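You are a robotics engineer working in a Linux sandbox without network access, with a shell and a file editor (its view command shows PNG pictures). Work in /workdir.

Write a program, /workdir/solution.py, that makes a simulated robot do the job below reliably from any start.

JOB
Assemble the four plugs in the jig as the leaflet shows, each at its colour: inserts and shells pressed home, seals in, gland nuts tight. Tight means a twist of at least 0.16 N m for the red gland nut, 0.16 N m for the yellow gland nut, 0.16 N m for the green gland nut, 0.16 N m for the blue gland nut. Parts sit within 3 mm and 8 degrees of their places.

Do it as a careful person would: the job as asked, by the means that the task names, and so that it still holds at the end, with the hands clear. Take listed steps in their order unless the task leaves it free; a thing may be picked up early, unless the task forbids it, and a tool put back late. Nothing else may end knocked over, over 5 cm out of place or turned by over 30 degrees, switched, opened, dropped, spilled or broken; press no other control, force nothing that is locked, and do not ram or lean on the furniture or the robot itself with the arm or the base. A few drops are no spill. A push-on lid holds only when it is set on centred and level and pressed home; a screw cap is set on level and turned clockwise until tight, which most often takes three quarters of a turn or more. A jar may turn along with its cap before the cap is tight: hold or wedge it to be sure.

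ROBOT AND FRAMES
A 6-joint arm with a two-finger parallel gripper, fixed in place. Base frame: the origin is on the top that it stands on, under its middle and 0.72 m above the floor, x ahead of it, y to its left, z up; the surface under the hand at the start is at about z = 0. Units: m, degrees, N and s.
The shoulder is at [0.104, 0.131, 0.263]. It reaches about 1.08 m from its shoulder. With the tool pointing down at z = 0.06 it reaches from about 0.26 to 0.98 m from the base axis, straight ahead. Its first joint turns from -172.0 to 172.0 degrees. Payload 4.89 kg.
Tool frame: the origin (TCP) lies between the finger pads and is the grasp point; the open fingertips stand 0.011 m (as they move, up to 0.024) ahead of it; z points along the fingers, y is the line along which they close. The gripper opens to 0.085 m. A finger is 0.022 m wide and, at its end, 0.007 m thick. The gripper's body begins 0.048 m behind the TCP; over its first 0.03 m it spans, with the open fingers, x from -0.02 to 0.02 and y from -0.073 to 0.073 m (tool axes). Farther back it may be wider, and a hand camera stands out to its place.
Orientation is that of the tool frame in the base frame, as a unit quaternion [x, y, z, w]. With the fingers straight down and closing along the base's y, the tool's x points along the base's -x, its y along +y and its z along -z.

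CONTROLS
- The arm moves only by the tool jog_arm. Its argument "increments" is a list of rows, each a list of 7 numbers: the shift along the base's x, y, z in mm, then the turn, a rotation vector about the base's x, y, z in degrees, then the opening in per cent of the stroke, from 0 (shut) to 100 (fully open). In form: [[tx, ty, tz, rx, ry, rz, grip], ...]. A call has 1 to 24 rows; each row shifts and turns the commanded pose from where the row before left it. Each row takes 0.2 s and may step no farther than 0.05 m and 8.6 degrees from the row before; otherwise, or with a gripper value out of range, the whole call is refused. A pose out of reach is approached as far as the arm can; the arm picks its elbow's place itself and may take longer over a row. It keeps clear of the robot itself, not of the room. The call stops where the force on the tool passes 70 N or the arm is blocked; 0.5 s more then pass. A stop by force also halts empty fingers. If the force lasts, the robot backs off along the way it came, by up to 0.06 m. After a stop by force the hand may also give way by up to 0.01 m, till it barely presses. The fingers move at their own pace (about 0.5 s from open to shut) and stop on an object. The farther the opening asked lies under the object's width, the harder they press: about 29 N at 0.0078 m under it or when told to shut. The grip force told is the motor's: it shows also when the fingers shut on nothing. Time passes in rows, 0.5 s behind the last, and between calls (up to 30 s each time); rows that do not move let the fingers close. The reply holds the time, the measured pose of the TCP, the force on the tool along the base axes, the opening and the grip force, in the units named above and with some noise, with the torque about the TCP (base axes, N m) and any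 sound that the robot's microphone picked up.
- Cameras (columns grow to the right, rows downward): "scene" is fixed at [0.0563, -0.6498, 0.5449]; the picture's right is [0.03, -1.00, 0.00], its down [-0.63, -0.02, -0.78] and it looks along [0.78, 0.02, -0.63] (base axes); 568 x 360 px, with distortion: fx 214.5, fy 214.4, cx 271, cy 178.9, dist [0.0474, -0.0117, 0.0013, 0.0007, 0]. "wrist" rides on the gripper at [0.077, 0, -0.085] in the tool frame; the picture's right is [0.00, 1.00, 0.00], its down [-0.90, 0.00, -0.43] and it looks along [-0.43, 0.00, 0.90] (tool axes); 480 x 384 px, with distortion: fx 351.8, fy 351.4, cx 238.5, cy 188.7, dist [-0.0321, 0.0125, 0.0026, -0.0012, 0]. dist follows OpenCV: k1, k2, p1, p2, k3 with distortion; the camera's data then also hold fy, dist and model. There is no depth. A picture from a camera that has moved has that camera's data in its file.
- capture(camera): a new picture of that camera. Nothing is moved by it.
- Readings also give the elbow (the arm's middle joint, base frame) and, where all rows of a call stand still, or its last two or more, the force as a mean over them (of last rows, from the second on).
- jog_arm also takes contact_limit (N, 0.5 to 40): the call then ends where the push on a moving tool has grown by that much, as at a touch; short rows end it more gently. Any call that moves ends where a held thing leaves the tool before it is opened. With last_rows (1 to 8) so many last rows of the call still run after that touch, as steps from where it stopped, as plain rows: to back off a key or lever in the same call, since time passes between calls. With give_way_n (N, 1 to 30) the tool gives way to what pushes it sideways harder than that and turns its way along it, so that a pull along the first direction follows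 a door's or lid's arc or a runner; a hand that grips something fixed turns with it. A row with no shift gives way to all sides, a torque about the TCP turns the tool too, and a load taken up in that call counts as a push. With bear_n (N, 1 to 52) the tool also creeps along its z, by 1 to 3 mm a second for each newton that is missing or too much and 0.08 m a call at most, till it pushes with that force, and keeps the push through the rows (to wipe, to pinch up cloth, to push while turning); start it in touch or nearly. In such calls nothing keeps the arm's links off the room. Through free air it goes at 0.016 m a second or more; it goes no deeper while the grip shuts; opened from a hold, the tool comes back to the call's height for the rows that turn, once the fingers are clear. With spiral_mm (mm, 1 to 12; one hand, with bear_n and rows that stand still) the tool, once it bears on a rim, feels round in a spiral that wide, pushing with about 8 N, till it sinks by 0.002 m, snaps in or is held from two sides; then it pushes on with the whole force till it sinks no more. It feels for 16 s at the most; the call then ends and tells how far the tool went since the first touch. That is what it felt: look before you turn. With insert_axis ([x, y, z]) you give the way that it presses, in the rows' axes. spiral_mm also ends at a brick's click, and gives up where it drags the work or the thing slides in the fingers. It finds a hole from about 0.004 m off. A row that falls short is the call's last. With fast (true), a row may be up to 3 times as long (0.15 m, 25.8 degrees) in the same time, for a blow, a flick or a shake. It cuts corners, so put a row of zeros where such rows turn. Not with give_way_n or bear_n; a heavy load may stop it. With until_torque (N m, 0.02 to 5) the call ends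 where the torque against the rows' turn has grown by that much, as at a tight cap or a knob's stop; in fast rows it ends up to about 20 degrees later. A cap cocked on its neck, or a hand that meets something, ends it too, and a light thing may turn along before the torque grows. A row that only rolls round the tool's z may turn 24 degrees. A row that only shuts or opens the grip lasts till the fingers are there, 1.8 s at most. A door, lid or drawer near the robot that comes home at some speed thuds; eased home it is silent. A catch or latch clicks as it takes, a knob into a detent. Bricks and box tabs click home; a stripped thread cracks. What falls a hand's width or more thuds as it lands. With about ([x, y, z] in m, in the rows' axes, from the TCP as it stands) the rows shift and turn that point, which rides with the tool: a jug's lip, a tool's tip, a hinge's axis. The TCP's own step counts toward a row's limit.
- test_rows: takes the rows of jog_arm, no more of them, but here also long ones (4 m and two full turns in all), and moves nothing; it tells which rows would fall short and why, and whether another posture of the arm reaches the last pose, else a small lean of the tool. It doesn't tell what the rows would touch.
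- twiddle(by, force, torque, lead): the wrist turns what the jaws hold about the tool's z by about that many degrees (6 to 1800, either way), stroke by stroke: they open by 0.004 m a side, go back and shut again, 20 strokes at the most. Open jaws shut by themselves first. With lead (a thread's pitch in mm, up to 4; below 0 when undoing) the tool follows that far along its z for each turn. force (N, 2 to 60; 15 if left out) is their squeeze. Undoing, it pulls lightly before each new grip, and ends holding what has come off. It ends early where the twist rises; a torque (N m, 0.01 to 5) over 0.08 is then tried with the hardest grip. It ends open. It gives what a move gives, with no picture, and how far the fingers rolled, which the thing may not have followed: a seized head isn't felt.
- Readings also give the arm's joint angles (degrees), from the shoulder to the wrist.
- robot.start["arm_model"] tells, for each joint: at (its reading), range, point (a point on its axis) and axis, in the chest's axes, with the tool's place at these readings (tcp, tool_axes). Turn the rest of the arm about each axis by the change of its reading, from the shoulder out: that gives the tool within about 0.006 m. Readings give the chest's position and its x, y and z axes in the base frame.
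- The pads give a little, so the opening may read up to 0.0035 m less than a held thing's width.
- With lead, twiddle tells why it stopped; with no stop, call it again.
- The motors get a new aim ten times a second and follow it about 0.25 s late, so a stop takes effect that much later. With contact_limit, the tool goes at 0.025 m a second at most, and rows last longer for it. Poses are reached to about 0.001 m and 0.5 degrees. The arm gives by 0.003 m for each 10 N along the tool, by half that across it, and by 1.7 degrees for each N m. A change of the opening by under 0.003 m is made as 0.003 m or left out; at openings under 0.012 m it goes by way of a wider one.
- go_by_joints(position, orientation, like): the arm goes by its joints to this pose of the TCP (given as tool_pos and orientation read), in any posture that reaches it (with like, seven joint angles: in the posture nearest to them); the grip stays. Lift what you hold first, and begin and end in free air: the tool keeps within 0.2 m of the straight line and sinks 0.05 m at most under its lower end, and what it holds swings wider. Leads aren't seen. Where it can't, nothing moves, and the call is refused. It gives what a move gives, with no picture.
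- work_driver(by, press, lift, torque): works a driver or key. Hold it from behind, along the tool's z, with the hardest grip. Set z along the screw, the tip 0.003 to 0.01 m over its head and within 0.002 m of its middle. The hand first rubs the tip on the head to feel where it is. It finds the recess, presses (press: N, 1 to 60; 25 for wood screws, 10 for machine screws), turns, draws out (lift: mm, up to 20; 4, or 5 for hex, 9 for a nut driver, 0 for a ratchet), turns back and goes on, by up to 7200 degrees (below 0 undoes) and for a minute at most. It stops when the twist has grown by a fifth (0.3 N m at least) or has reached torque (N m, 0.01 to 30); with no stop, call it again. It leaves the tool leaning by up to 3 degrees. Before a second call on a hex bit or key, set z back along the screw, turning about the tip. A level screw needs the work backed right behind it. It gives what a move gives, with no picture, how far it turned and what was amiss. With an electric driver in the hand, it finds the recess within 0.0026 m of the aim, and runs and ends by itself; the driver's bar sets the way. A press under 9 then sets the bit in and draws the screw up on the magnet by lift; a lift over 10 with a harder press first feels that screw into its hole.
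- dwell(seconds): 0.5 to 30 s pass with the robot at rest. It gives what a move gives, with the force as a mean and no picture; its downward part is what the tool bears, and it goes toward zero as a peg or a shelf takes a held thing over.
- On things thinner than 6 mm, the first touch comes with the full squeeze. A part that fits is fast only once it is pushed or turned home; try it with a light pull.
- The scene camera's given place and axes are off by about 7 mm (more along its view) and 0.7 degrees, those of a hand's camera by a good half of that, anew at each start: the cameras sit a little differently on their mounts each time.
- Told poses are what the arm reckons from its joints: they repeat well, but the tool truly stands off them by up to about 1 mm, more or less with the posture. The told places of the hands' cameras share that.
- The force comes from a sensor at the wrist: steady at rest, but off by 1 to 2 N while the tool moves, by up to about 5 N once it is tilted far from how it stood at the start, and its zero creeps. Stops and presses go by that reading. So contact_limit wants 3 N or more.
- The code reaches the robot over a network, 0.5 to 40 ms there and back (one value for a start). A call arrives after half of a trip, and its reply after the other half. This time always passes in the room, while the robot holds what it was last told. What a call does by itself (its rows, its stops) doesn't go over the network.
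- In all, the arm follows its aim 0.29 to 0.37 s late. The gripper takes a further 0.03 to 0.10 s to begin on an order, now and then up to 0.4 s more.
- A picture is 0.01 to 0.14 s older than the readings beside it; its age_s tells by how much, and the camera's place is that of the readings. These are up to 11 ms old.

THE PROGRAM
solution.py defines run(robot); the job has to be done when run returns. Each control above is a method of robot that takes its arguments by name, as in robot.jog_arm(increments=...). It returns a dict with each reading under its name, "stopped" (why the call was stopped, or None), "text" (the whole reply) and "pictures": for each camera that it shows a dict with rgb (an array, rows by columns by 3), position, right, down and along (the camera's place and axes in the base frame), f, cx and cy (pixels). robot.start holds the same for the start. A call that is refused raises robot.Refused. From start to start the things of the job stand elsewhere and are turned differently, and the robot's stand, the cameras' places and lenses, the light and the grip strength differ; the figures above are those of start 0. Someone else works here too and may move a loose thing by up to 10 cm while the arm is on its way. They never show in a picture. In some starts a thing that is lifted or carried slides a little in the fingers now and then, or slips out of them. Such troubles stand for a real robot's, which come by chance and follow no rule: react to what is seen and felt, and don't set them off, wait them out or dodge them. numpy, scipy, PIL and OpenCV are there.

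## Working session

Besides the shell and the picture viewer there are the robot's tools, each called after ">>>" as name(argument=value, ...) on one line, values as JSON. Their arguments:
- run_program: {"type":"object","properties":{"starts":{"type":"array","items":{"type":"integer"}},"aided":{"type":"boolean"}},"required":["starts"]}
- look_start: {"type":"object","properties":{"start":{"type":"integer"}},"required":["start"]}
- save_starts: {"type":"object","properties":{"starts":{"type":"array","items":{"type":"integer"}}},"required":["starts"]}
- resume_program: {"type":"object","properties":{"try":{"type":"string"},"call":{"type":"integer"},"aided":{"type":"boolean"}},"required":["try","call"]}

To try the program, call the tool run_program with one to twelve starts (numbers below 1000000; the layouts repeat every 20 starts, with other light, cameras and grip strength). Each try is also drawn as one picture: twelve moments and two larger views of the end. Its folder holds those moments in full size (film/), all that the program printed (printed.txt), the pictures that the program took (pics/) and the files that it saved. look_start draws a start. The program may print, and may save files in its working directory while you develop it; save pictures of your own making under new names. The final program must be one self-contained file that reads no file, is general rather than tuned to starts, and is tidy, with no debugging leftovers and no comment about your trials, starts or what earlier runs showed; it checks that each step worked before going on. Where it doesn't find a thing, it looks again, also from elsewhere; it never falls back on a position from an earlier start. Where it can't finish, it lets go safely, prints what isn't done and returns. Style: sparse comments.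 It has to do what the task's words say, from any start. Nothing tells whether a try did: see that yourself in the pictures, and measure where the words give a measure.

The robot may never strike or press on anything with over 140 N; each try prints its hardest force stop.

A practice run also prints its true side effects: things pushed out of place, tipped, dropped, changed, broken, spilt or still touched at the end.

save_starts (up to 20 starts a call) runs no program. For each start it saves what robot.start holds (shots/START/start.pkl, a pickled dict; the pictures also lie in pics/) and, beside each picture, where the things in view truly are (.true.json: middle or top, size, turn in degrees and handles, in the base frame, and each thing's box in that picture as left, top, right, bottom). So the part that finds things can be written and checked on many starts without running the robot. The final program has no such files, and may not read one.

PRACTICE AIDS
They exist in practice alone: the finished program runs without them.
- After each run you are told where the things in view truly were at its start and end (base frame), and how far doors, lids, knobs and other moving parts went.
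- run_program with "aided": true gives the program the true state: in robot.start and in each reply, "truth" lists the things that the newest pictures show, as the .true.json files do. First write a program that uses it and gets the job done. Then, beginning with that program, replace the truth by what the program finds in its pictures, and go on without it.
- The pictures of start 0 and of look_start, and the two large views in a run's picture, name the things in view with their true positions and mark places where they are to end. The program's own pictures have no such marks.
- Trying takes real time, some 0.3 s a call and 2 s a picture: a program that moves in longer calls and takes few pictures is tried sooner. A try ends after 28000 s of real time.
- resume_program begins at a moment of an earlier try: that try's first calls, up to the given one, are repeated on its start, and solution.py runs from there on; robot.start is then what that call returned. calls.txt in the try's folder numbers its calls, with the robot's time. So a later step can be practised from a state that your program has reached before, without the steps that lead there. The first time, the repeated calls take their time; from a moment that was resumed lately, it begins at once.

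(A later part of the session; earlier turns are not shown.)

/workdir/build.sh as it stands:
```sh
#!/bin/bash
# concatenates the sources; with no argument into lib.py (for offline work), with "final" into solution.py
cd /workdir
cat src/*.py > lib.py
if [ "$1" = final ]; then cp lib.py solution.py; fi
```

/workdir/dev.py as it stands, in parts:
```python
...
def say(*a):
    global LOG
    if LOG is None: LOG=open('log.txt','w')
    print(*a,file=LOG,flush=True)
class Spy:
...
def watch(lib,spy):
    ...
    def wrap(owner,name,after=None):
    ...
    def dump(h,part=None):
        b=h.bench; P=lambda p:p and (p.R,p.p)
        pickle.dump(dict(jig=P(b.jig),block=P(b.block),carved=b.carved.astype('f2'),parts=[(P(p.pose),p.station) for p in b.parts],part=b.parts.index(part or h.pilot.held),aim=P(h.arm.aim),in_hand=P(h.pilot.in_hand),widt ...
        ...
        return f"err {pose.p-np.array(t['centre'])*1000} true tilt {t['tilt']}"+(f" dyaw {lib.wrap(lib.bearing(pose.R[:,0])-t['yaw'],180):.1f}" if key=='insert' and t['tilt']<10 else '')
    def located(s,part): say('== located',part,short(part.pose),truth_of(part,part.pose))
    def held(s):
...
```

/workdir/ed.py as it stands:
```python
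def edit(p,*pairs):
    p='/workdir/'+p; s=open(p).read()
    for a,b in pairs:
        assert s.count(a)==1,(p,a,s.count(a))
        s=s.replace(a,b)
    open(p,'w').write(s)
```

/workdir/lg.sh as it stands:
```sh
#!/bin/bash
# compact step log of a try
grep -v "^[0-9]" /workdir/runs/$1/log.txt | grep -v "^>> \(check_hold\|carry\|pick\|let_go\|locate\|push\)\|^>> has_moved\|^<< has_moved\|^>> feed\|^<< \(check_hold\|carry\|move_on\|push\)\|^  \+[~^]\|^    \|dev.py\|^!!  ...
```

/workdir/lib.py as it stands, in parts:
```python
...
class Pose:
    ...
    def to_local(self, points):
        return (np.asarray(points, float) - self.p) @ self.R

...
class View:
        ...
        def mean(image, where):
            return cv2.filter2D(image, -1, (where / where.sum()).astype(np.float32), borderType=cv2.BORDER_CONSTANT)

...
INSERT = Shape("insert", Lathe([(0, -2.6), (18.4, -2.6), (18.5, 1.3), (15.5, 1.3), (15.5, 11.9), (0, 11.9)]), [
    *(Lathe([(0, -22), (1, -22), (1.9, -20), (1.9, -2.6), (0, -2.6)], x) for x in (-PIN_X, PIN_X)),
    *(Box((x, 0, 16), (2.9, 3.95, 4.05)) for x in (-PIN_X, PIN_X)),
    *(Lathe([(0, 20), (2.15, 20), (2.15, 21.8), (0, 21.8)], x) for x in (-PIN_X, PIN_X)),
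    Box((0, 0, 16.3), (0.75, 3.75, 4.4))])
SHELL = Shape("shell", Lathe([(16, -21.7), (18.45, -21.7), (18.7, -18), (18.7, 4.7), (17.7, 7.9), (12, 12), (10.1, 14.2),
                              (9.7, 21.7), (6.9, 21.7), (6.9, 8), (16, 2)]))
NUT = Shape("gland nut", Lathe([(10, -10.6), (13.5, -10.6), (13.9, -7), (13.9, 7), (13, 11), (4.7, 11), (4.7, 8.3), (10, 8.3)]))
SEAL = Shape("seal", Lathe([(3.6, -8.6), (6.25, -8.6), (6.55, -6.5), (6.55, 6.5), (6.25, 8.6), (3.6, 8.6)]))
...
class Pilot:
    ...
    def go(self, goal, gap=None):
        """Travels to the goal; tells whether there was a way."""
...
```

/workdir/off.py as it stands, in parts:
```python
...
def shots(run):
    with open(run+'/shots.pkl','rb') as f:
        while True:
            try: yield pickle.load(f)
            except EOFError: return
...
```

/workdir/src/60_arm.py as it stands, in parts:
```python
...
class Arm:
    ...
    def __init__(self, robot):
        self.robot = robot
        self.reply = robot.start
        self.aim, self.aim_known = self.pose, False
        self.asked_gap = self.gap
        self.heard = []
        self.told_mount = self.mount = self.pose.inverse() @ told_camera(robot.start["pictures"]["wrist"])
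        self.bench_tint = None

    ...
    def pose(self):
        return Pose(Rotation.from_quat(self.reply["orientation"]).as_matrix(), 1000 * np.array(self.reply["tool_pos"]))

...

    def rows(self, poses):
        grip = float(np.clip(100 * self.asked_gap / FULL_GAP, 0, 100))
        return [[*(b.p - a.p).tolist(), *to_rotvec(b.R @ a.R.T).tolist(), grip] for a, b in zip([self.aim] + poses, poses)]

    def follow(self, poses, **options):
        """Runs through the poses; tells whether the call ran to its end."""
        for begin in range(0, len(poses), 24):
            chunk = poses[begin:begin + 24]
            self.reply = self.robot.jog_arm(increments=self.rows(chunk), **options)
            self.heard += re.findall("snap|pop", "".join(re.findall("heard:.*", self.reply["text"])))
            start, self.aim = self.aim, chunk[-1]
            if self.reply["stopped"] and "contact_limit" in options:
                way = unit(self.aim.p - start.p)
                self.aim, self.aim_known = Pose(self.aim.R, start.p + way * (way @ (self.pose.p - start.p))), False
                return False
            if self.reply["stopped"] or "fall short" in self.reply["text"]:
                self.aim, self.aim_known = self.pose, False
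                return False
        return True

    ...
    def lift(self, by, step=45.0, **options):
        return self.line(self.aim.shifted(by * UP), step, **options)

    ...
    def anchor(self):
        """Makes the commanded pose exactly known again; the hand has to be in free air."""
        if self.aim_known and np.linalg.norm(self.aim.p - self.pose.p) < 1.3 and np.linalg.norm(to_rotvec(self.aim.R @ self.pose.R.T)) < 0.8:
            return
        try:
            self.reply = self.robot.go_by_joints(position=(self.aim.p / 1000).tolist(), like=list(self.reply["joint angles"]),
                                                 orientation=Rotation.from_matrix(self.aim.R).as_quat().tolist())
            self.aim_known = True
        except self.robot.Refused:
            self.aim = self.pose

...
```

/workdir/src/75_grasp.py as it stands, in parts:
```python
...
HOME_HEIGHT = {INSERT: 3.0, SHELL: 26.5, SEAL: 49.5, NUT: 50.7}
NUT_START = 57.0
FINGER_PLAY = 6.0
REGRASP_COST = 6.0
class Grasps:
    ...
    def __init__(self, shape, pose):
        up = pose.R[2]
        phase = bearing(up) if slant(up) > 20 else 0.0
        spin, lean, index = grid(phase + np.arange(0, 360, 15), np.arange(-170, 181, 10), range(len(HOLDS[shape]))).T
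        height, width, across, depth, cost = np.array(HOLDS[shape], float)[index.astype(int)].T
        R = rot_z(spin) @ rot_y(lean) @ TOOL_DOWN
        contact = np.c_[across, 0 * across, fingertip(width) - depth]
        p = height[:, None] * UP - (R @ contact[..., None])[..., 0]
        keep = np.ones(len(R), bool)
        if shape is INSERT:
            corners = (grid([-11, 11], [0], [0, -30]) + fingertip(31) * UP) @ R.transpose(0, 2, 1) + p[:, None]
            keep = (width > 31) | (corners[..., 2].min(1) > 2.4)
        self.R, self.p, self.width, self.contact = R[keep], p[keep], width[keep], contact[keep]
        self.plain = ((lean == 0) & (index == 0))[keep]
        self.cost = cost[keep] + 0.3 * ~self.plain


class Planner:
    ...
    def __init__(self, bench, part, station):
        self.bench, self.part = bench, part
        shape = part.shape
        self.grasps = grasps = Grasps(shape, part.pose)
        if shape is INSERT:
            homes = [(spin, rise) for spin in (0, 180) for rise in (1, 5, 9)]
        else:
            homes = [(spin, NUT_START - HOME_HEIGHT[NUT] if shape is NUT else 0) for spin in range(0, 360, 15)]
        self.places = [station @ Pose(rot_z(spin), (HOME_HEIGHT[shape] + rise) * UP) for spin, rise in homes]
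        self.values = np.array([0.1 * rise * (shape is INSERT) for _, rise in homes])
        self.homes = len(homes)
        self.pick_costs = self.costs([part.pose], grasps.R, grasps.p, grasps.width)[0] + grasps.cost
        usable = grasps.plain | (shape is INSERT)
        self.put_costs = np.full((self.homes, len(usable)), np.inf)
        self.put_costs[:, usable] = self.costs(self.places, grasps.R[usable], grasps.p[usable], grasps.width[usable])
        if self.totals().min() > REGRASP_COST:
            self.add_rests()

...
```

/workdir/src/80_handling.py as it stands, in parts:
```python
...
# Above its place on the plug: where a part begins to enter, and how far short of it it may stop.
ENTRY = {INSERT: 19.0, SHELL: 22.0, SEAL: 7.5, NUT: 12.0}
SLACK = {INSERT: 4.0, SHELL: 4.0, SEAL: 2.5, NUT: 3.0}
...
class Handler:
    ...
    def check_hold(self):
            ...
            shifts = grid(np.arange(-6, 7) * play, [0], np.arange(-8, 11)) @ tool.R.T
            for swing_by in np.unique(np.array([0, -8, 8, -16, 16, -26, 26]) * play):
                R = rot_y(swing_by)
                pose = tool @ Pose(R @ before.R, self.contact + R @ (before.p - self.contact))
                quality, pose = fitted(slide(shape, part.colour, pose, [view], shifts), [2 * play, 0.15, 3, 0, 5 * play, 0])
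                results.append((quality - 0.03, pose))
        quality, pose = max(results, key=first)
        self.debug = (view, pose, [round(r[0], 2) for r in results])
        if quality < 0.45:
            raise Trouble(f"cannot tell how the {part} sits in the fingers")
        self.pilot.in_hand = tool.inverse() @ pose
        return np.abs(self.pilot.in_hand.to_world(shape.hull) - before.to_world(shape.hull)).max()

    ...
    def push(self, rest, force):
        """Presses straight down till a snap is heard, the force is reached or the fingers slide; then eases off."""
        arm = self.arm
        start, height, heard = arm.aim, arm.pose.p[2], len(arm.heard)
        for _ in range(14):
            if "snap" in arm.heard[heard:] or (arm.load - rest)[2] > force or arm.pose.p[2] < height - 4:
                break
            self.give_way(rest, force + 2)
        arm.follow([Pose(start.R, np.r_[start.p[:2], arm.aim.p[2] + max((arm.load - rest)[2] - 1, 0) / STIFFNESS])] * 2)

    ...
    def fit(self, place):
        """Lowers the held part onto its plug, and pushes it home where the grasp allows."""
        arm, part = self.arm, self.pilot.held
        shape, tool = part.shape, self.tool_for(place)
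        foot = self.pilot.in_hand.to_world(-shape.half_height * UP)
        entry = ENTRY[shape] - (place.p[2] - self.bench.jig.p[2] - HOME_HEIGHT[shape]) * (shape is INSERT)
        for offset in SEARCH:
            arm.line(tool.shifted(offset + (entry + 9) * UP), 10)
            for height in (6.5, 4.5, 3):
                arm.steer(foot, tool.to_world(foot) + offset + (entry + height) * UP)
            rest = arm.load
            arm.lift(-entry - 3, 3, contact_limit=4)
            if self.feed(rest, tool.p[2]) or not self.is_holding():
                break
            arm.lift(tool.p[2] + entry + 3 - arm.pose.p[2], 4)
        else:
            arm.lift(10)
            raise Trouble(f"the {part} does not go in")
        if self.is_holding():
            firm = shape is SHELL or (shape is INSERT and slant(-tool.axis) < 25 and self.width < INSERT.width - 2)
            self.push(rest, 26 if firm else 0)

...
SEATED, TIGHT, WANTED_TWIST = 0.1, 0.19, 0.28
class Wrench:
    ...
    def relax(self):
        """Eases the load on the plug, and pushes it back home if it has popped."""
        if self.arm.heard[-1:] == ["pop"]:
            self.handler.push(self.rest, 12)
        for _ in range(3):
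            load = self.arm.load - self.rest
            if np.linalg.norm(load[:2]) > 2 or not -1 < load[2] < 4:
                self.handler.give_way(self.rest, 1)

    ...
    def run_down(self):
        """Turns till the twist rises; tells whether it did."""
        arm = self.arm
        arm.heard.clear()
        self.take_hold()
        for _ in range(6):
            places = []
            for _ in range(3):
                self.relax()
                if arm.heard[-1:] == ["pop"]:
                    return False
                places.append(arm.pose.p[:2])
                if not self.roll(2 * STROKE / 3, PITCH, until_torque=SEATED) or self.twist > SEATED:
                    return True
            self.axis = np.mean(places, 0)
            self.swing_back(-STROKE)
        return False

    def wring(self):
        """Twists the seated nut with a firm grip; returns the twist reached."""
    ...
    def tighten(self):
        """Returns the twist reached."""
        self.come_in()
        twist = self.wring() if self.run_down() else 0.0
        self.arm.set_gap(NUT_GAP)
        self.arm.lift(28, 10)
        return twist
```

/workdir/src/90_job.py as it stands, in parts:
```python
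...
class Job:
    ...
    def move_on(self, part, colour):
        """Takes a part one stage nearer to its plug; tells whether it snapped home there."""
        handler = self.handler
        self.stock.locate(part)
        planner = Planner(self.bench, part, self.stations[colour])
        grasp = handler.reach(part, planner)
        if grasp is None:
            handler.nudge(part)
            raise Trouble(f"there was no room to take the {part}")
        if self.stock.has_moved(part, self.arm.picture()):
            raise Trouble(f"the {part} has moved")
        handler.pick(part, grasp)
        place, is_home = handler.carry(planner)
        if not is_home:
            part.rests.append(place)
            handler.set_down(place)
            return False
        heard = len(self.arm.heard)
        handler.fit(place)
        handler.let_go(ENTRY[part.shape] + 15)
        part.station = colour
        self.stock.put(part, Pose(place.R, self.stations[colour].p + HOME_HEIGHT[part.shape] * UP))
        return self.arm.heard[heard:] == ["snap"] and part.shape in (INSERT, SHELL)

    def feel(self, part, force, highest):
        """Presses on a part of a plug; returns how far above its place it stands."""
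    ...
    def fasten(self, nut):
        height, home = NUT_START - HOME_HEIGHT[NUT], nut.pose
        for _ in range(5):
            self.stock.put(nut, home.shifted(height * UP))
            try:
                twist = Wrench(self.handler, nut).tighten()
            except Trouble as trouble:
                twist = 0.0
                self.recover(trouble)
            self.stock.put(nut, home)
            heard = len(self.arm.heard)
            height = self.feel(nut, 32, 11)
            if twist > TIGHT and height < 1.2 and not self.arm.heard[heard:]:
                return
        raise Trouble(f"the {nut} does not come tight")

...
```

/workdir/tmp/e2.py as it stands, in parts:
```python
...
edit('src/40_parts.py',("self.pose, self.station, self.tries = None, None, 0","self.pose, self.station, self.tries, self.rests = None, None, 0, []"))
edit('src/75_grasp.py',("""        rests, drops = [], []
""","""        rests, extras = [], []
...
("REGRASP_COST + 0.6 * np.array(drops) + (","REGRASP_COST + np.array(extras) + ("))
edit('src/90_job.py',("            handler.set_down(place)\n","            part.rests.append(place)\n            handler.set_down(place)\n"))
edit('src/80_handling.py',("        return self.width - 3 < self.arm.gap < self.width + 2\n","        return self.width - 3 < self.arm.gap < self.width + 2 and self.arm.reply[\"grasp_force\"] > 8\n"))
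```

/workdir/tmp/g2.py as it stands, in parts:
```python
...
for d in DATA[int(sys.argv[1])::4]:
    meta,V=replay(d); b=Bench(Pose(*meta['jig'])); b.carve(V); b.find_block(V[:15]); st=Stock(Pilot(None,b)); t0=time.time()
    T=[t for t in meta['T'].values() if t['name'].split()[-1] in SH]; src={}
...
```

```bash
cd /workdir; python3 - <<'EOF'
import sys; sys.path.insert(0,'/workdir')
from ed import edit
edit('src/80_handling.py',("        if quality < 0.45:\n","        if quality < (0.3 if shape is SEAL else 0.45):\n"))
EOF
./build.sh; ./lg.sh 018_start7 110 | awk '/install seal/{f=1} /install gland/{f=0} f' | grep -v "^>> reach\|^== hover\|^>> move_on\|^>> press\|feed" | head -70; for s in 2 3 4 5 6 7 8 9 11; do echo -n "$s: "; grep "^<< \(press\|wring\|tighten\)" runs/018_start$s/log.txt | grep -v wring | awk '{printf "%s%s ", substr($2,1,1), $3}'; echo " pops $(grep -c 'heard: pop' runs/018_start$s/log.txt)"; done
```

```text
>> install seal red call 361
== located seal <802.4 -313.3 8.4 tilt 0.6 x@-0> err [ 0.4 -0.3 -0.6] true tilt 0
<< reach <802.4 -313.6 34.2 tilt 179.4 x@105>
== in hand [-0.2 -0.1 25.6] lean 0.1 [0.59..] err [-0.2 -0.2 -1.1] true tilt 0
== in hand [-0.2 -0.1 25.6] lean 0.1 [0.62..] err [-0.3  0.1 -0.9] true tilt 1
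>> fit <578.8 -211.5 75.1 tilt 0.0 x@-45> call 380
<< press 0.72
>> install seal yellow call 401
== located seal <825.6 -454.7 8.2 tilt 1.0 x@-0> err [-0.4  0.3 -0.8] true tilt 0
<< reach <825.4 -455.1 34.0 tilt 179.0 x@-135>
== in hand [-0.6 -0.1 25.1] lean -0.0 [0.64..] err [-0.   0.4 -1.4] true tilt 1
== in hand [-0.7 -0.1 25.1] lean -0.1 [0.64..] err [-0.1  0.3 -1.2] true tilt 1
>> set_down <487.9 -346.8 8.6 tilt 0.0 x@30> call 420
== located seal <488.1 -347.6 8.3 tilt 0.4 x@0> err [ 0.1  0.4 -0.7] true tilt 0
<< reach <488.0 -347.4 34.1 tilt 179.6 x@150>
== in hand [-0.1 -0.  25. ] lean -0.2 [0.6..] err [-0.1  0.4 -1.4] true tilt 0
== in hand [-0.1 -0.  25. ] lean -0.1 [0.61..] err [-0.4 -0.3 -1.5] true tilt 1
>> set_down <487.9 -346.8 8.6 tilt 0.0 x@0> call 443
== located seal <487.6 -346.9 8.5 tilt 1.0 x@0> err [-0.4  0.1 -0.5] true tilt 0
<< reach <487.7 -347.3 34.2 tilt 179.0 x@-90>
== in hand [ 0.2 -0.  25.1] lean 0.0 [0.63..] err [ 0.3 -0.3 -0.6] true tilt 0
== in hand [ 0.2 -0.  25.2] lean 0.0 [0.62..] err [ 0.5  0.2 -0.4] true tilt 1
>> set_down <487.9 -346.8 8.6 tilt 0.0 x@0> call 466
== located seal <487.5 -346.4 8.0 tilt 0.7 x@0> err [ 0.5 -0.4 -1. ] true tilt 0
<< reach <487.2 -346.4 33.8 tilt 179.3 x@165>
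== in hand [-0.1 -0.1 26. ] lean -0.2 [0.6..] err [ 0.6 -0.2 -0.8] true tilt 0
== in hand [-0.  -0.1 26.1] lean -0.3 [0.6..] err [ 0.8 -0.2 -1.2] true tilt 1
>> fit <631.3 -263.7 75.1 tilt 0.0 x@45> call 489
<< press 0.92
>> install seal green call 509
== located seal <920.1 -389.5 8.5 tilt 1.0 x@-0> err [ 0.1 -0.5 -0.5] true tilt 0
<< reach <912.7 -391.7 32.9 tilt 159.1 x@-165>
== in hand [ 0.9 -0.  24.7] lean -20.2 [0.56..] err [-0.2 -0.2 -0.6] true tilt 1
== in hand [ 0.8 -0.  24.7] lean -20.3 [0.6..] err [-0.   0.2 -0. ] true tilt 1
>> set_down <487.9 -346.8 8.6 tilt 0.0 x@30> call 528
== located seal <487.9 -347.2 8.2 tilt 0.4 x@-0> err [-0.1 -0.2 -0.8] true tilt 0
<< reach <487.8 -347.3 34.0 tilt 179.6 x@135>
== in hand [ 0.4 -0.1 25.1] lean -0.1 [0.59..] err [-0.2 -0.3 -1.6] true tilt 0
== in hand [ 0.4 -0.1 25.1] lean -0.1 [0.6..] err [ 0.6  0.2 -1.2] true tilt 0
>> set_down <487.9 -346.8 8.6 tilt 0.0 x@0> call 551
== located seal <488.4 -347.0 8.3 tilt 0.9 x@0> err [ 0.4 -0.  -0.7] true tilt 0
<< reach <488.5 -347.4 34.1 tilt 179.1 x@-105>
== in hand [-0.3 -0.  24.8] lean -0.0 [0.62..] err [-0.   1.  -1.4] true tilt 2
== in hand [-0.4 -0.1 24.8] lean -0.1 [0.63..] err [ 0.7  0.2 -1.6] true tilt 2
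>> set_down <487.9 -346.8 8.6 tilt 0.0 x@0> call 574
== located seal <487.4 -347.8 8.2 tilt 0.2 x@-0> err [ 0.4  0.2 -0.8] true tilt 0
<< reach <487.3 -347.8 34.0 tilt 179.8 x@150>
== in hand [ 0.  -0.1 25.5] lean -0.2 [0.59..] err [-0.4  0.  -1. ] true tilt 0
== in hand [-0.  -0.1 25.5] lean -0.2 [0.6..] err [-0.1  0.4 -1.3] true tilt 0
>> set_down <487.9 -346.8 8.6 tilt 0.0 x@0> call 597
== located seal <488.4 -346.9 8.0 tilt 0.7 x@0> err [ 0.4  0.1 -1. ] true tilt 0
<< reach <488.4 -347.2 33.8 tilt 179.3 x@-90>
== in hand [ 0.1 -0.1 25.6] lean 0.1 [0.63..] err [-0.1  0.5 -1.6] true tilt 0
== in hand [ 0.1 -0.1 25.5] lean 0.1 [0.63..] err [-0.4  0.5 -1. ] true tilt 0
>> fit <683.7 -316.0 75.1 tilt 0.0 x@15> call 620
<< press 0.82
>> install seal blue call 641
== located seal <957.8 -509.0 8.7 tilt 2.2 x@0> err [-0.2  0.  -0.3] true tilt 0
<< reach <945.3 -501.7 28.9 tilt 137.8 x@150>
== in hand [ 3.  -0.  25.1] lean -40.1 [0.6..] err [-0.3  1.  -0.9] true tilt 0
== in hand [ 2.9 -0.  25. ] lean -40.1 [0.61..] err [-0.4  0.7  0.3] true tilt 2
>> set_down <487.9 -346.8 8.6 tilt 0.0 x@30> call 660
== located seal <488.0 -347.1 8.4 tilt 0.4 x@-0> err [ 0.  -0.1 -0.6] true tilt 0
<< reach <488.0 -347.3 34.2 tilt 179.6 x@90>
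== in hand [-0.2 -0.  24.9] lean 0.1 [0.61..] err [ 0.4 -0.3 -0.9] true tilt 0
== in hand [-0.3 -0.1 24.9] lean 0.1 [0.61..] err [-0.3  0.  -1.2] true tilt 1
>> set_down <487.9 -346.8 8.6 tilt 0.0 x@0> call 683
== located seal <487.5 -346.2 8.3 tilt 0.6 x@-0> err [-0.5  0.8 -0.7] true tilt 0
<< reach <487.2 -346.2 34.1 tilt 179.4 x@-15>
== in hand [-0.4 -0.1 25.7] lean -0.0 [0.63..] err [-0.4  0.5 -1.2] true tilt 0
2: p-0.12 p-0.02 p0.18 p0.28 p0.08 t0.37 p-0.22 t0.31 p-0.42 t0.28 p-0.02 t0.00 p5.48 t0.32 p-0.82  pops 1
3: p0.26 p0.16 p0.06 p0.16 t0.35 p-0.04 t0.00 p0.46 t0.33 p-0.54 t0.34 p-0.24 t0.00 p5.46 t0.42 p-0.74  pops 3
4: p0.25 p0.45 p0.75 p0.65 t0.29 p0.45 t0.35 p0.25 t0.33 p0.65 t0.00 p5.45 t0.00 p0.45 t0.30 p-0.05  pops 1
5: p0.99 p0.69 p0.69 p0.89 t0.29 p0.09 t0.28 p0.59 t0.32 p0.69 t0.29 p0.59  pops 1
6: p0.37 p0.67 p0.57 p0.67 t0.19 p0.27 t0.28 p0.17 t0.29 p0.57 t0.28 p0.07 t0.29 p0.47  pops 1
7: p0.72 p0.92 p0.82 p0.62 t0.33 p0.62 t0.35 p0.32 t0.31 p0.42 t0.25 p-0.08 t0.29 p0.42  pops 1
8: p-0.08 p-0.28 p-0.18 t0.30 p-0.58 t0.28 p-0.88 t0.00 p4.92 t0.00 p0.22 t0.30 p-0.88  pops 3
9: p0.12 p0.22 p0.22 p0.12 p-0.18 t0.29 p-0.58 t0.00 p5.02 t0.00 p1.22 t0.33 p-0.78 t0.32 p-0.28 t0.33 p-0.08  pops 2
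11: p0.24 p0.34 p0.44 p0.44 t0.31 p-0.36 t0.28 p-0.26 t0.23 p-0.16 t0.37 p-0.06 t0.29 p0.04  pops 4
```

```bash
cd /workdir; python3 - <<'EOF'
import sys; sys.path.insert(0,'/workdir')
from ed import edit
edit('src/75_grasp.py',("NUT_START = 57.0\n","# How far above its home a part may be let go.\nRISES = {INSERT: (1, 5, 9), SHELL: (0,), SEAL: (0, 3), NUT: (6.3,)}\n"),
("""        if shape is INSERT:
            homes = [(spin, rise) for spin in (0, 180) for rise in (1, 5, 9)]
        else:
            homes = [(spin, NUT_START - HOME_HEIGHT[NUT] if shape is NUT else 0) for spin in range(0, 360, 15)]
""","""        homes = list(itertools.product(range(0, 360, 180 if shape is INSERT else 15), RISES[shape]))
"""),("np.array([0.1 * rise * (shape is INSERT) for _, rise in homes])","np.array([0.1 * (rise - RISES[shape][0]) for _, rise in homes])"))
edit('src/80_handling.py',("NUT: 12.0}","NUT: 18.3}"),(" - HOME_HEIGHT[shape]) * (shape is INSERT)\n"," - HOME_HEIGHT[shape])\n"))
edit('src/90_job.py',("NUT_START - HOME_HEIGHT[NUT], nut.pose","RISES[NUT][0], nut.pose"))
EOF
./build.sh; grep -n "NUT_START" src/*; python3 - <<'EOF'
import re
L=open('/workdir/runs/018_start4/log.txt').read().split('\n')
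i=[k for k,l in enumerate(L) if l.startswith('<< tighten 0.00')]
a=max(k for k in range(i[0]) if L[k].startswith('>> fit'))
def sh(l):
    l=re.sub(r"t=\d+ |T \[[^,]*,[^,]*,|\{'contact_limit': (\d+)\}|\{'until_torque.*?\}|; the commanded.*|the force on the tool|the torque against.*",'',l); return re.sub(' +',' ',l)[:135]
for l in L[a:i[0]+14]: print(sh(l))
print('...')
b=max(k for k in range(i[1]) if L[k].startswith('>> tighten'))
for l in L[b:i[1]+1][-12:]: print(sh(l))
EOF
```

```text
>> fit <540.8 -259.3 83.0 tilt 0.0 x@-15> call 1120
1121 jog 1 [ 541.4 -259.1 120.1] F [0.2, 0.2, 1.2] 0.03] gap 27.2 35.5 j6 47.5 
1122 jog 1 [ 541.5 -259.1 119.2] F [0.1, 0.4, 1.4] 0.04] gap 27.2 35.0 j6 47.5 
1123 jog 1 [ 541.5 -259. 116.2] F [0.1, 0.2, 1.4] 0.03] gap 27.2 35.8 j6 47.5 
1124 jog 1 [ 541.5 -259.2 115. ] F [-0.1, 0.7, 1.4] 0.04] gap 27.2 35.4 j6 47.5 
1125 jog 5 [ 541.8 -259.6 100.4] F [0.3, -0.1, 1.9] 0.04] gap 27.2 35.2 j6 47.5 heard: pop, pop / stopped in row 5: changed by as much 
>> feed . 99.89 call 1125
1126 jog 1 [ 541.8 -259.7 100.3] F [-0.3, 0.4, 5.8] 0.04] gap 27.2 34.9 j6 47.5 heard: snap
1127 jog 1 [ 541.9 -259.8 100.3] F [-0.1, 0.1, 5.5] 0.04] gap 27.2 34.9 j6 47.5 
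<< feed True
>> push . 0 call 1127
1128 jog 2 [ 541.9 -259.8 100.4] F [0.0, 0.0, 3.9] 0.04] gap 27.2 34.8 j6 47.5 
>> let_go 27.00 call 1128
1129 jog 2 [ 541.8 -259.4 99.4] F [0.3, -0.4, 0.6] 0.04] gap 40.3 0.0 j6 47.5 
1130 jog 2 [ 541.5 -259.6 126.5] F [0.5, -0.2, 0.6] 0.04] gap 40.3 0.0 j6 47.5 
<< move_on False
>> fasten red gland nut call 1130
>> tighten call 1130
1132 jog 24 [ 541.8 -259.3 144.3] F [0.3, 0.5, 0.3] 0.03] gap 37.1 0.1 j6 -140.5 
1133 jog 5 [ 541.8 -259.3 128.6] F [0.2, 0.7, 1.5] 0.04] gap 37.1 0.1 j6 -164.7 
1134 go_ 0 [ 540.7 -259.3 129.6] F [0.1, -0.5, 0.7] 0.04] gap 37.1 0.1 j6 -164.8 
1135 jog 3 [ 541.1 -259.6 101.7] F [-0.3, 0.2, 0.7] 0.04] gap 37.1 0.2 j6 -164.8 
>> run_down call 1135
1136 jog 2 [ 541. -259.6 101.8] F [-0.3, 0.4, 1.3] 0.04] gap 26.9 18.0 j6 -165.1 
1137 jog 6 [ 541.2 -259.8 101.7] F [0.1, 0.1, 4.0] 0.04] gap 26.9 17.8 j6 -54.9 
1138 jog 6 [ 541.1 -260. 101.7] F [0.6, -0.6, 3.4] 0.06] gap 26.9 17.9 j6 54.9 
1139 jog 6 [ 541.1 -259.8 101.6] F [0.0, 0.1, 6.2] 0.06] gap 26.9 18.1 j6 165.0 
1140 jog 2 [ 541. -259.7 101.6] F [0.3, 0.1, 0.4] 0.04] gap 38.4 0.0 j6 165.0 
1141 jog 17 [ 540.7 -259.1 99.8] F [0.2, -0.1, 1.0] 0.05] gap 38.4 0.1 j6 -165.1 
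1142 jog 1 [ 541.5 -259.2 99.6] F [0.4, 0.3, 1.0] 0.04] gap 38.4 0.1 j6 -165.0 
1143 jog 1 [ 541.3 -260.1 99.9] F [0.8, 0.1, 1.0] 0.04] gap 38.4 0.0 j6 -165.1 
1144 jog 2 [ 540.6 -260. 99.4] F [0.3, 0.1, 1.1] 0.04] gap 26.9 17.9 j6 -165.2 
1145 jog 6 [ 540.6 -260. 99.4] F [0.2, 0.1, 0.7] 0.05] gap 26.9 17.4 j6 -55.3 
1146 jog 6 [ 541. -260.3 99.4] F [-0.1, 0.5, 3.1] 0.06] gap 26.9 17.7 j6 54.8 
1147 jog 6 [ 541.1 -260.2 99.4] F [0.3, 0.3, 3.5] 0.06] gap 26.9 17.9 j6 164.7 
1148 jog 2 [ 541.1 -259.9 98.2] F [-0.1, 0.0, 1.0] 0.05] gap 38.4 0.0 j6 164.7 
1149 jog 17 [ 540.8 -259.9 98.1] F [0.7, 0.1, 1.2] 0.03] gap 38.4 0.0 j6 -165.5 
1150 jog 2 [ 540.9 -259.9 98.2] F [0.3, 0.1, 1.4] 0.03] gap 26.9 17.9 j6 -165.5 
1151 jog 6 [ 541. -259.9 98.1] F [0.3, 0.3, 3.2] 0.05] gap 26.9 17.7 j6 -55.3 
1152 jog 6 [ 541.3 -259.6 98.1] F [-0.2, 0.1, 3.6] 0.05] gap 26.9 17.7 j6 54.9 
1153 jog 6 [ 541.1 -260. 97.9] F [-0.9, 0.4, 5.5] 0.05] gap 26.9 17.7 j6 164.7 
1154 jog 2 [ 541.1 -260. 98. ] F [0.2, -0.3, 0.6] 0.03] gap 38.4 0.0 j6 164.8 
1155 jog 17 [ 540.7 -260.2 96.1] F [0.6, -0.1, 0.6] 0.05] gap 38.4 0.2 j6 -165.4 
1156 jog 2 [ 540.8 -260.1 96.2] F [-0.3, 0.1, 1.1] 0.05] gap 26.9 17.3 j6 -165.1 
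1157 jog 6 [ 540.7 -259.9 96.3] F [0.4, 0.4, 0.6] 0.03] gap 26.9 17.3 j6 -55.5 
1158 jog 6 [ 541.2 -260.3 96.1] F [0.5, 0.3, 3.6] 0.05] gap 26.9 17.8 j6 54.8 
1159 jog 6 [ 541. -260.3 96.1] F [-0.5, 0.5, 3.8] 0.06] gap 26.9 17.5 j6 164.8 
1160 jog 2 [ 540.9 -260.5 95.1] F [0.7, -0.1, 1.2] 0.05] gap 38.4 0.0 j6 164.8 
1161 jog 17 [ 540.8 -260.5 95. ] F [0.0, -0.3, 0.8] 0.05] gap 38.4 0.1 j6 -165.2 
1162 jog 2 [ 540.9 -260.4 95. ] F [0.4, -0.2, 1.1] 0.04] gap 26.9 17.1 j6 -165.3 
1163 jog 6 [ 541.1 -260.5 94.9] F [-0.1, 0.5, 3.5] 0.05] gap 26.9 17.3 j6 -55.2 
1164 jog 6 [ 541. -260.7 94.9] F [-0.1, 0.2, 3.4] 0.06] gap 26.9 17.3 j6 54.7 
1165 jog 6 [ 540.9 -260.6 94.8] F [-0.4, 0.9, 6.3] 0.06] gap 26.9 17.1 j6 164.6 
1166 jog 2 [ 540.9 -260.5 94.9] F [0.3, 0.3, 1.0] 0.04] gap 38.4 0.1 j6 164.7 
1167 jog 17 [ 541. -260.2 92.5] F [0.0, 0.2, 1.3] 0.04] gap 38.4 0.2 j6 -165.0 
1168 jog 2 [ 541.1 -260.1 92.7] F [0.0, 0.0, 0.8] 0.03] gap 26.9 17.5 j6 -165.1 
1169 jog 6 [ 541.1 -260. 92.6] F [0.1, 0.5, 0.9] 0.04] gap 26.9 17.5 j6 -55.4 
1170 jog 6 [ 540.9 -260.2 92.6] F [0.7, 0.0, 3.6] 0.06] gap 26.9 17.5 j6 54.7 
1171 jog 6 [ 541.1 -260.3 92.5] F [-0.3, 0.8, 6.0] 0.07] gap 26.9 17.1 j6 164.6 
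1172 jog 2 [ 541.1 -260.3 92.6] F [0.5, -0.2, 0.7] 0.04] gap 38.4 0.2 j6 164.6 
1173 jog 17 [ 541.3 -260.1 90.4] F [-0.1, 0.1, 1.3] 0.06] gap 38.4 0.0 j6 -165.4 
1174 jog 2 [ 541.3 -260.1 90.5] F [-0.2, 0.2, 1.4] 0.05] gap 26.9 17.2 j6 -165.5 
<< run_down False
1175 jog 2 [ 541.3 -260.1 90.4] F [-0.4, -0.1, 1.2] 0.05] gap 38.1 0.0 j6 -165.5 
1176 jog 3 [ 540.7 -260.2 118.6] F [0.2, 0.0, 0.5] 0.03] gap 38.1 0.1 j6 -165.5 
<< tighten 0.00
>> press red gland nut 32 call 1176
1178 jog 2 [ 541. -259.4 137.1] F [-0.1, -0.1, 0.6] 0.04] gap 0.0 27.5 j6 -163.2 
1179 jog 2 [ 541. -259.4 137.1] F [0.0, 0.0, 0.7] 0.05] gap 0.0 27.1 j6 -163.2 
1180 jog 10 [ 541.1 -259.5 118.1] F [-0.4, 0.0, 2.3] 0.05] gap 0.0 25.4 j6 -163.2 stopped in row 9: changed by as much as was asked
>> push . 32 call 1180
1181 jog 1 [ 541.2 -259.6 118. ] F [-0.5, 0.5, 5.9] 0.05] gap 0.0 25.9 j6 -163.2 
1182 jog 1 [ 540.9 -259.8 117.8] F [0.0, 0.7, 10.5] 0.04] gap 0.0 25.7 j6 -163.2 
1183 jog 1 [ 541.4 -259.6 117.4] F [-0.9, 0.9, 15.9] 0.05] gap 0.0 26.2 j6 -163.2 
1184 jog 1 [ 541.1 -259.3 116.2] F [-1.3, 1.5, 17.6] 0.04] gap 0.0 25.5 j6 -163.2 
1185 jog 1 [ 541.1 -259.3 116.1] F [-2.1, 1.1, 22.3] 0.04] gap 0.0 26.1 j6 -163.1 
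1186 jog 1 [ 541.1 -259.3 116. ] F [-3.4, 2.2, 27.3] 0.05] gap 0.0 25.6 j6 -163.1 
1187 jog 1 [ 541. -259.3 115.9] F [-2.5, 3.5, 34.0] 0.04] gap 0.0 26.4 j6 -163.2 
1188 jog 2 [ 541.1 -259.4 116.4] F [-0.9, 0.6, 6.9] 0.05] gap 0.0 26.5 j6 -163.2 
...
1224 jog 17 [ 541.2 -259.8 91.9] F [-0.1, -0.2, 0.7] 0.07] gap 38.4 0.1 j6 -165.2 
1225 jog 2 [ 541.2 -259.8 92.5] F [0.1, 0.0, 0.9] 0.06] gap 27.2 16.7 j6 -165.2 
1226 jog 6 [ 541.2 -259.7 92.3] F [-0.1, -0.5, 0.4] 0.05] gap 27.2 16.9 j6 -55.4 
1227 jog 6 [ 541.2 -259.8 91.8] F [0.2, 0.2, 3.5] 0.08] gap 27.2 17.4 j6 54.9 
1228 jog 6 [ 541.1 -260. 91.3] F [-0.2, 0.8, 4.0] 0.08] gap 27.2 17.1 j6 164.7 
1229 jog 2 [ 541. -259.9 90.9] F [0.5, -0.1, 0.5] 0.06] gap 38.4 0.0 j6 164.8 
1230 jog 17 [ 541.3 -259.6 90.4] F [0.3, -0.1, 0.5] 0.06] gap 38.4 0.1 j6 -165.0 
1231 jog 2 [ 541. -259.5 90.6] F [-0.1, -0.6, 0.9] 0.05] gap 27.2 16.9 j6 -165.1 heard: snap
<< run_down False
1232 jog 2 [ 541. -259.5 90.6] F [0.7, -0.4, 0.7] 0.05] gap 38.4 0.1 j6 -165.1 
1233 jog 3 [ 540.8 -259.5 118.7] F [-0.1, 0.1, 0.7] 0.04] gap 38.4 0.0 j6 -165.1 
<< tighten 0.00
```

```bash
cd /workdir; cat > tmp/pops.py <<'EOF'
import re,sys,glob
for f in sorted(sum((glob.glob(f'/workdir/runs/{r}_*/log.txt') for r in sys.argv[1:]),[])):
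    out=[];inst='';tag='';bal=0;prev=''
    for l in open(f):
        if l.startswith('>> install'): inst=l.split()[2][:3]+l.split()[-3][0]
        elif l.startswith('>>') and l.split()[1] not in('push',): tag=l.split()[1]
        m=re.search(r'heard: ([a-z, ]*)',l)
        if m and l[0].isdigit():
            h=m[1].strip().replace(', ','+')
            if 'pop' in h or bal>0 or inst[:3] in('sea','gla'):
                F=re.search(r'F (\[.*?\])',l)[1].replace(' ','')
                if h!='thud': out.append(f"{l.split()[0]}:{inst}/{tag}:{h.upper() if 'pop' in h else h}{F if h=='snap' else ''}")
                bal+=h.count('pop')-h.count('snap')
    print(f[14:-8],'bal',bal,' '.join(out))
EOF
python3 tmp/pops.py 017 018
```

```text
017_start0 bal 0 600:glar/fit:POP 602:glar/feed:snap[-2.1,1.0,5.8] 629:glar/run_down:POP 631:glar/run_down:snap[0.1,0.2,-0.1] 726:glay/feed:POP 727:glay/feed:snap[0.6,-0.3,5.0] 831:glag/run_down:POP 832:glag/run_down:snap[0.1,0.7,0.4] 983:glab/wring:POP 984:glab/wring:snap[-3.9,0.9,3.3]
017_start11 bal 0 
017_start2 bal 0 1982:glay/run_down:POP 1983:glay/run_down:snap[1.4,-0.5,-1.0] 1995:glay/press:POP 1996:glay/press:snap[1.0,3.2,29.4]
017_start9 bal 0 1497:glar/fit:POP+POP 1498:glar/feed:snap[-0.2,0.8,3.4] 1502:glar/let_go:snap[-0.1,0.4,1.2] 1544:glar/run_down:POP 1569:glar/run_down:snap[0.1,-0.6,0.8] 1645:glay/run_down:POP 1646:glay/run_down:snap[0.5,0.3,0.3]
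018_start1 bal 0 1196:seay/locate:POP 1197:seay/recover:snap[-1.1,4.2,3.4] 1204:seab/locate:POP 1205:seab/recover:POP+SNAP 1208:glar/locate:snap[0.0,0.1,-0.7] 1269:glar/run_down:POP 1310:glar/run_down:snap[-0.6,0.3,-0.1] 1366:glag/feed:POP 1367:glag/let_go:snap[-0.2,-0.1,0.1]
018_start11 bal 0 742:glar/run_down:POP 743:glar/run_down:POP+SNAP 748:glar/run_down:snap[0.5,1.3,0.8] 828:glay/run_down:POP 829:glay/run_down:snap[0.5,2.2,6.1] 1064:glab/wring:POP 1087:glab/press:snap[-2.3,2.0,18.2]
018_start2 bal 0 997:glab/run_down:POP 1060:glab/run_down:snap[1.3,-0.1,-0.4]
018_start3 bal 0 827:glay/run_down:POP 833:glay/run_down:snap[0.1,-1.0,-0.5] 990:glab/run_down:POP 1007:glab/press:POP 1008:glab/press:snap[-1.3,4.3,22.8] 1050:glab/run_down:snap[-0.4,-0.4,0.2]
018_start4 bal 0 1125:glar/fit:POP+POP 1126:glar/feed:snap[-0.3,0.4,5.8] 1231:glar/run_down:snap[-0.1,-0.6,0.9]
018_start5 bal 0 643:glar/feed:POP 644:glar/let_go:snap[-0.3,1.0,0.4]
018_start6 bal 0 544:glar/run_down:POP 545:glar/run_down:snap[-0.5,1.8,6.1]
018_start7 bal 0 796:glar/wring:POP 814:glar/press:snap[-4.2,1.8,22.6]
018_start8 bal 0 1727:glay/fit:POP+POP 1728:glay/feed:snap[-0.4,-0.6,1.5] 1732:glay/let_go:snap[-0.2,-0.4,-0.6] 1814:glag/fit:POP 1815:glag/feed:snap[-0.7,-1.1,1.3] 1899:glab/feed:POP+POP 1900:glab/feed:snap[-1.1,0.2,3.6] 2017:glab/press:snap[-1.8,1.1,16.3]
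018_start9 bal 0 1027:glar/fit:POP 1032:glar/let_go:snap[-0.4,0.0,1.2] 1116:glay/feed:POP 1235:glay/press:snap[0.1,2.1,18.4]
```

```bash
cd /workdir; cat > tmp/e3.py <<'EOF'
import sys; sys.path.insert(0,'/workdir')
from ed import edit
edit('src/60_arm.py',("        self.heard = []\n","        self.snaps = self.popped = 0\n"),
("""    def rows(self, poses):
""","""    def note(self, reply):
        \"\"\"Keeps a reply, and count of the push fits heard to snap in and of those that have popped out.\"\"\"
        self.reply = reply
        for sound in re.findall("snap|pop", "".join(re.findall("heard:.*", reply["text"]))):
            self.snaps += sound == "snap"
            self.popped = max(self.popped + (1 if sound == "pop" else -1), 0)

    def rows(self, poses):
"""),
("""            self.reply = self.robot.jog_arm(increments=self.rows(chunk), **options)
            self.heard += re.findall("snap|pop", "".join(re.findall("heard:.*", self.reply["text"])))
""","""            self.note(self.robot.jog_arm(increments=self.rows(chunk), **options))
"""),
("""            self.reply = self.robot.go_by_joints(position=(self.aim.p / 1000).tolist(), like=list(self.reply["joint angles"]),
                                                 orientation=Rotation.from_matrix(self.aim.R).as_quat().tolist())
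""","""            self.note(self.robot.go_by_joints(position=(self.aim.p / 1000).tolist(), like=list(self.reply["joint angles"]),
                                              orientation=Rotation.from_matrix(self.aim.R).as_quat().tolist()))
"""))
edit('src/80_handling.py',("start, height, heard = arm.aim, arm.pose.p[2], len(arm.heard)","start, height, snaps = arm.aim, arm.pose.p[2], arm.snaps"),
("""if "snap" in arm.heard[heard:] or (arm.load""","""if (arm.snaps > snaps and not arm.popped) or (arm.load"""),
("""        if self.arm.heard[-1:] == ["pop"]:
            self.handler.push""","""        if self.arm.popped:
            self.handler.push"""),
("        arm.heard.clear()\n",""),
("""                if arm.heard[-1:] == ["pop"]:
                    return False
                places""","                places"),
("""            self.axis = np.mean(places, 0)
""","""            if arm.popped:
                break
            self.axis = np.mean(places, 0)
"""),
("""        twist = self.wring() if self.run_down() else 0.0
""","""        twist = self.wring() if self.run_down() else 0.0
        if self.arm.popped:
            # What has popped is drawn out a little, so that it can be pressed home afresh.
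            self.arm.lift(2.5, 1)
"""))
edit('src/90_job.py',("        heard = len(self.arm.heard)\n        handler.fit(place)\n","        snaps = self.arm.snaps\n        handler.fit(place)\n"),
("""self.arm.heard[heard:] == ["snap"] and part.shape in (INSERT, SHELL)""","""self.arm.snaps == snaps + 1 and not self.arm.popped and part.shape in (INSERT, SHELL)"""),
("""        height, home = RISES[NUT][0], nut.pose
        for _ in range(5):
""","""        arm, height, home, passed = self.arm, RISES[NUT][0], nut.pose, 0
        for _ in range(7):
"""),
("""            heard = len(self.arm.heard)
            height = self.feel(nut, 32, 11)
            if twist > TIGHT and height < 1.2 and not self.arm.heard[heard:]:
                return
""","""            snaps = arm.snaps
            height = self.feel(nut, 32, 11)
            passed = passed + 1 if twist > TIGHT and height < 1.4 and arm.snaps == snaps else 0
            if passed > 2 * bool(arm.popped):
                arm.popped = 0
                return
"""))
edit('dev.py',("    def located(s,part)","""    def ready(j): P=lambda p:(p.R,p.p); pickle.dump(dict(jig=P(j.bench.jig),mount=P(j.arm.mount),told=P(j.arm.told_mount)),open('meta2.pkl','wb')); say('== leaflet',j.bench.frame.to_local(j.bench.leaflet.p),j.bench.leaflet_half)
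    wrap(lib.Job,'get_ready',ready)
    def located(s,part)"""))
EOF
python3 tmp/e3.py; ./build.sh; grep -n heard src/*.py; sed -i 's/find_block/find_furnishings/' tmp/g2.py; cat > tmp/moved.py <<'EOF'
import sys,glob; sys.path.insert(0,'/workdir')
from off import shots
import numpy as np
# things other than the parts that moved during a try
for d in sorted(sum((glob.glob(f'/workdir/runs/{r}_*') for r in sys.argv[1:]),[])):
    seen={}
    for s in shots(d):
        for t in s['truth'] or []:
            if not any(k in t['name'] for k in('seal','insert','shell','nut')):
                c=np.array(t['centre'])*1000; L=seen.setdefault(t['name'],[])
                if not L or np.linalg.norm(L[-1][1]-c)>2.5: L.append((s['n'],c))
    for k,L in seen.items():
        if len(L)>1: print(d[14:],k,[(n,c.round().tolist()) for n,c in L][:4])
EOF
cat > tmp/sum.sh <<'EOF'
#!/bin/bash
# troubles, regrasps, nut rounds of a run
for d in /workdir/runs/$1_*; do echo "--- ${d##*_} takes $(grep -c '^>> take ' $d/log.txt) rests $(grep -c '^>> set_down' $d/log.txt) refused $(grep -c 'test_rows short' $d/log.txt) | $(grep '^<< \(press\|tighten\)' $d/log.txt | awk '{printf "%s%.2f ", substr($2,1,1), $3}')"; grep "^PRINT" $d/log.txt | grep -v assembled | sed 's/PRINT Trouble: //; s/the arm was stopped on its way: stopped in row [0-9]*://' | cut -c1-60 | uniq -c | tr -s ' ' | tr '\n' ';'; echo; done
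EOF
chmod +x tmp/sum.sh
```

```text
src/60_arm.py:35:        """Keeps a reply, and count of the push fits heard to snap in and of those that have popped out."""
src/60_arm.py:37:        for sound in re.findall("snap|pop", "".join(re.findall("heard:.*", reply["text"]))):
src/80_handling.py:193:        """Presses straight down till a snap is heard, the force is reached or the fingers slide; then eases off."""
```

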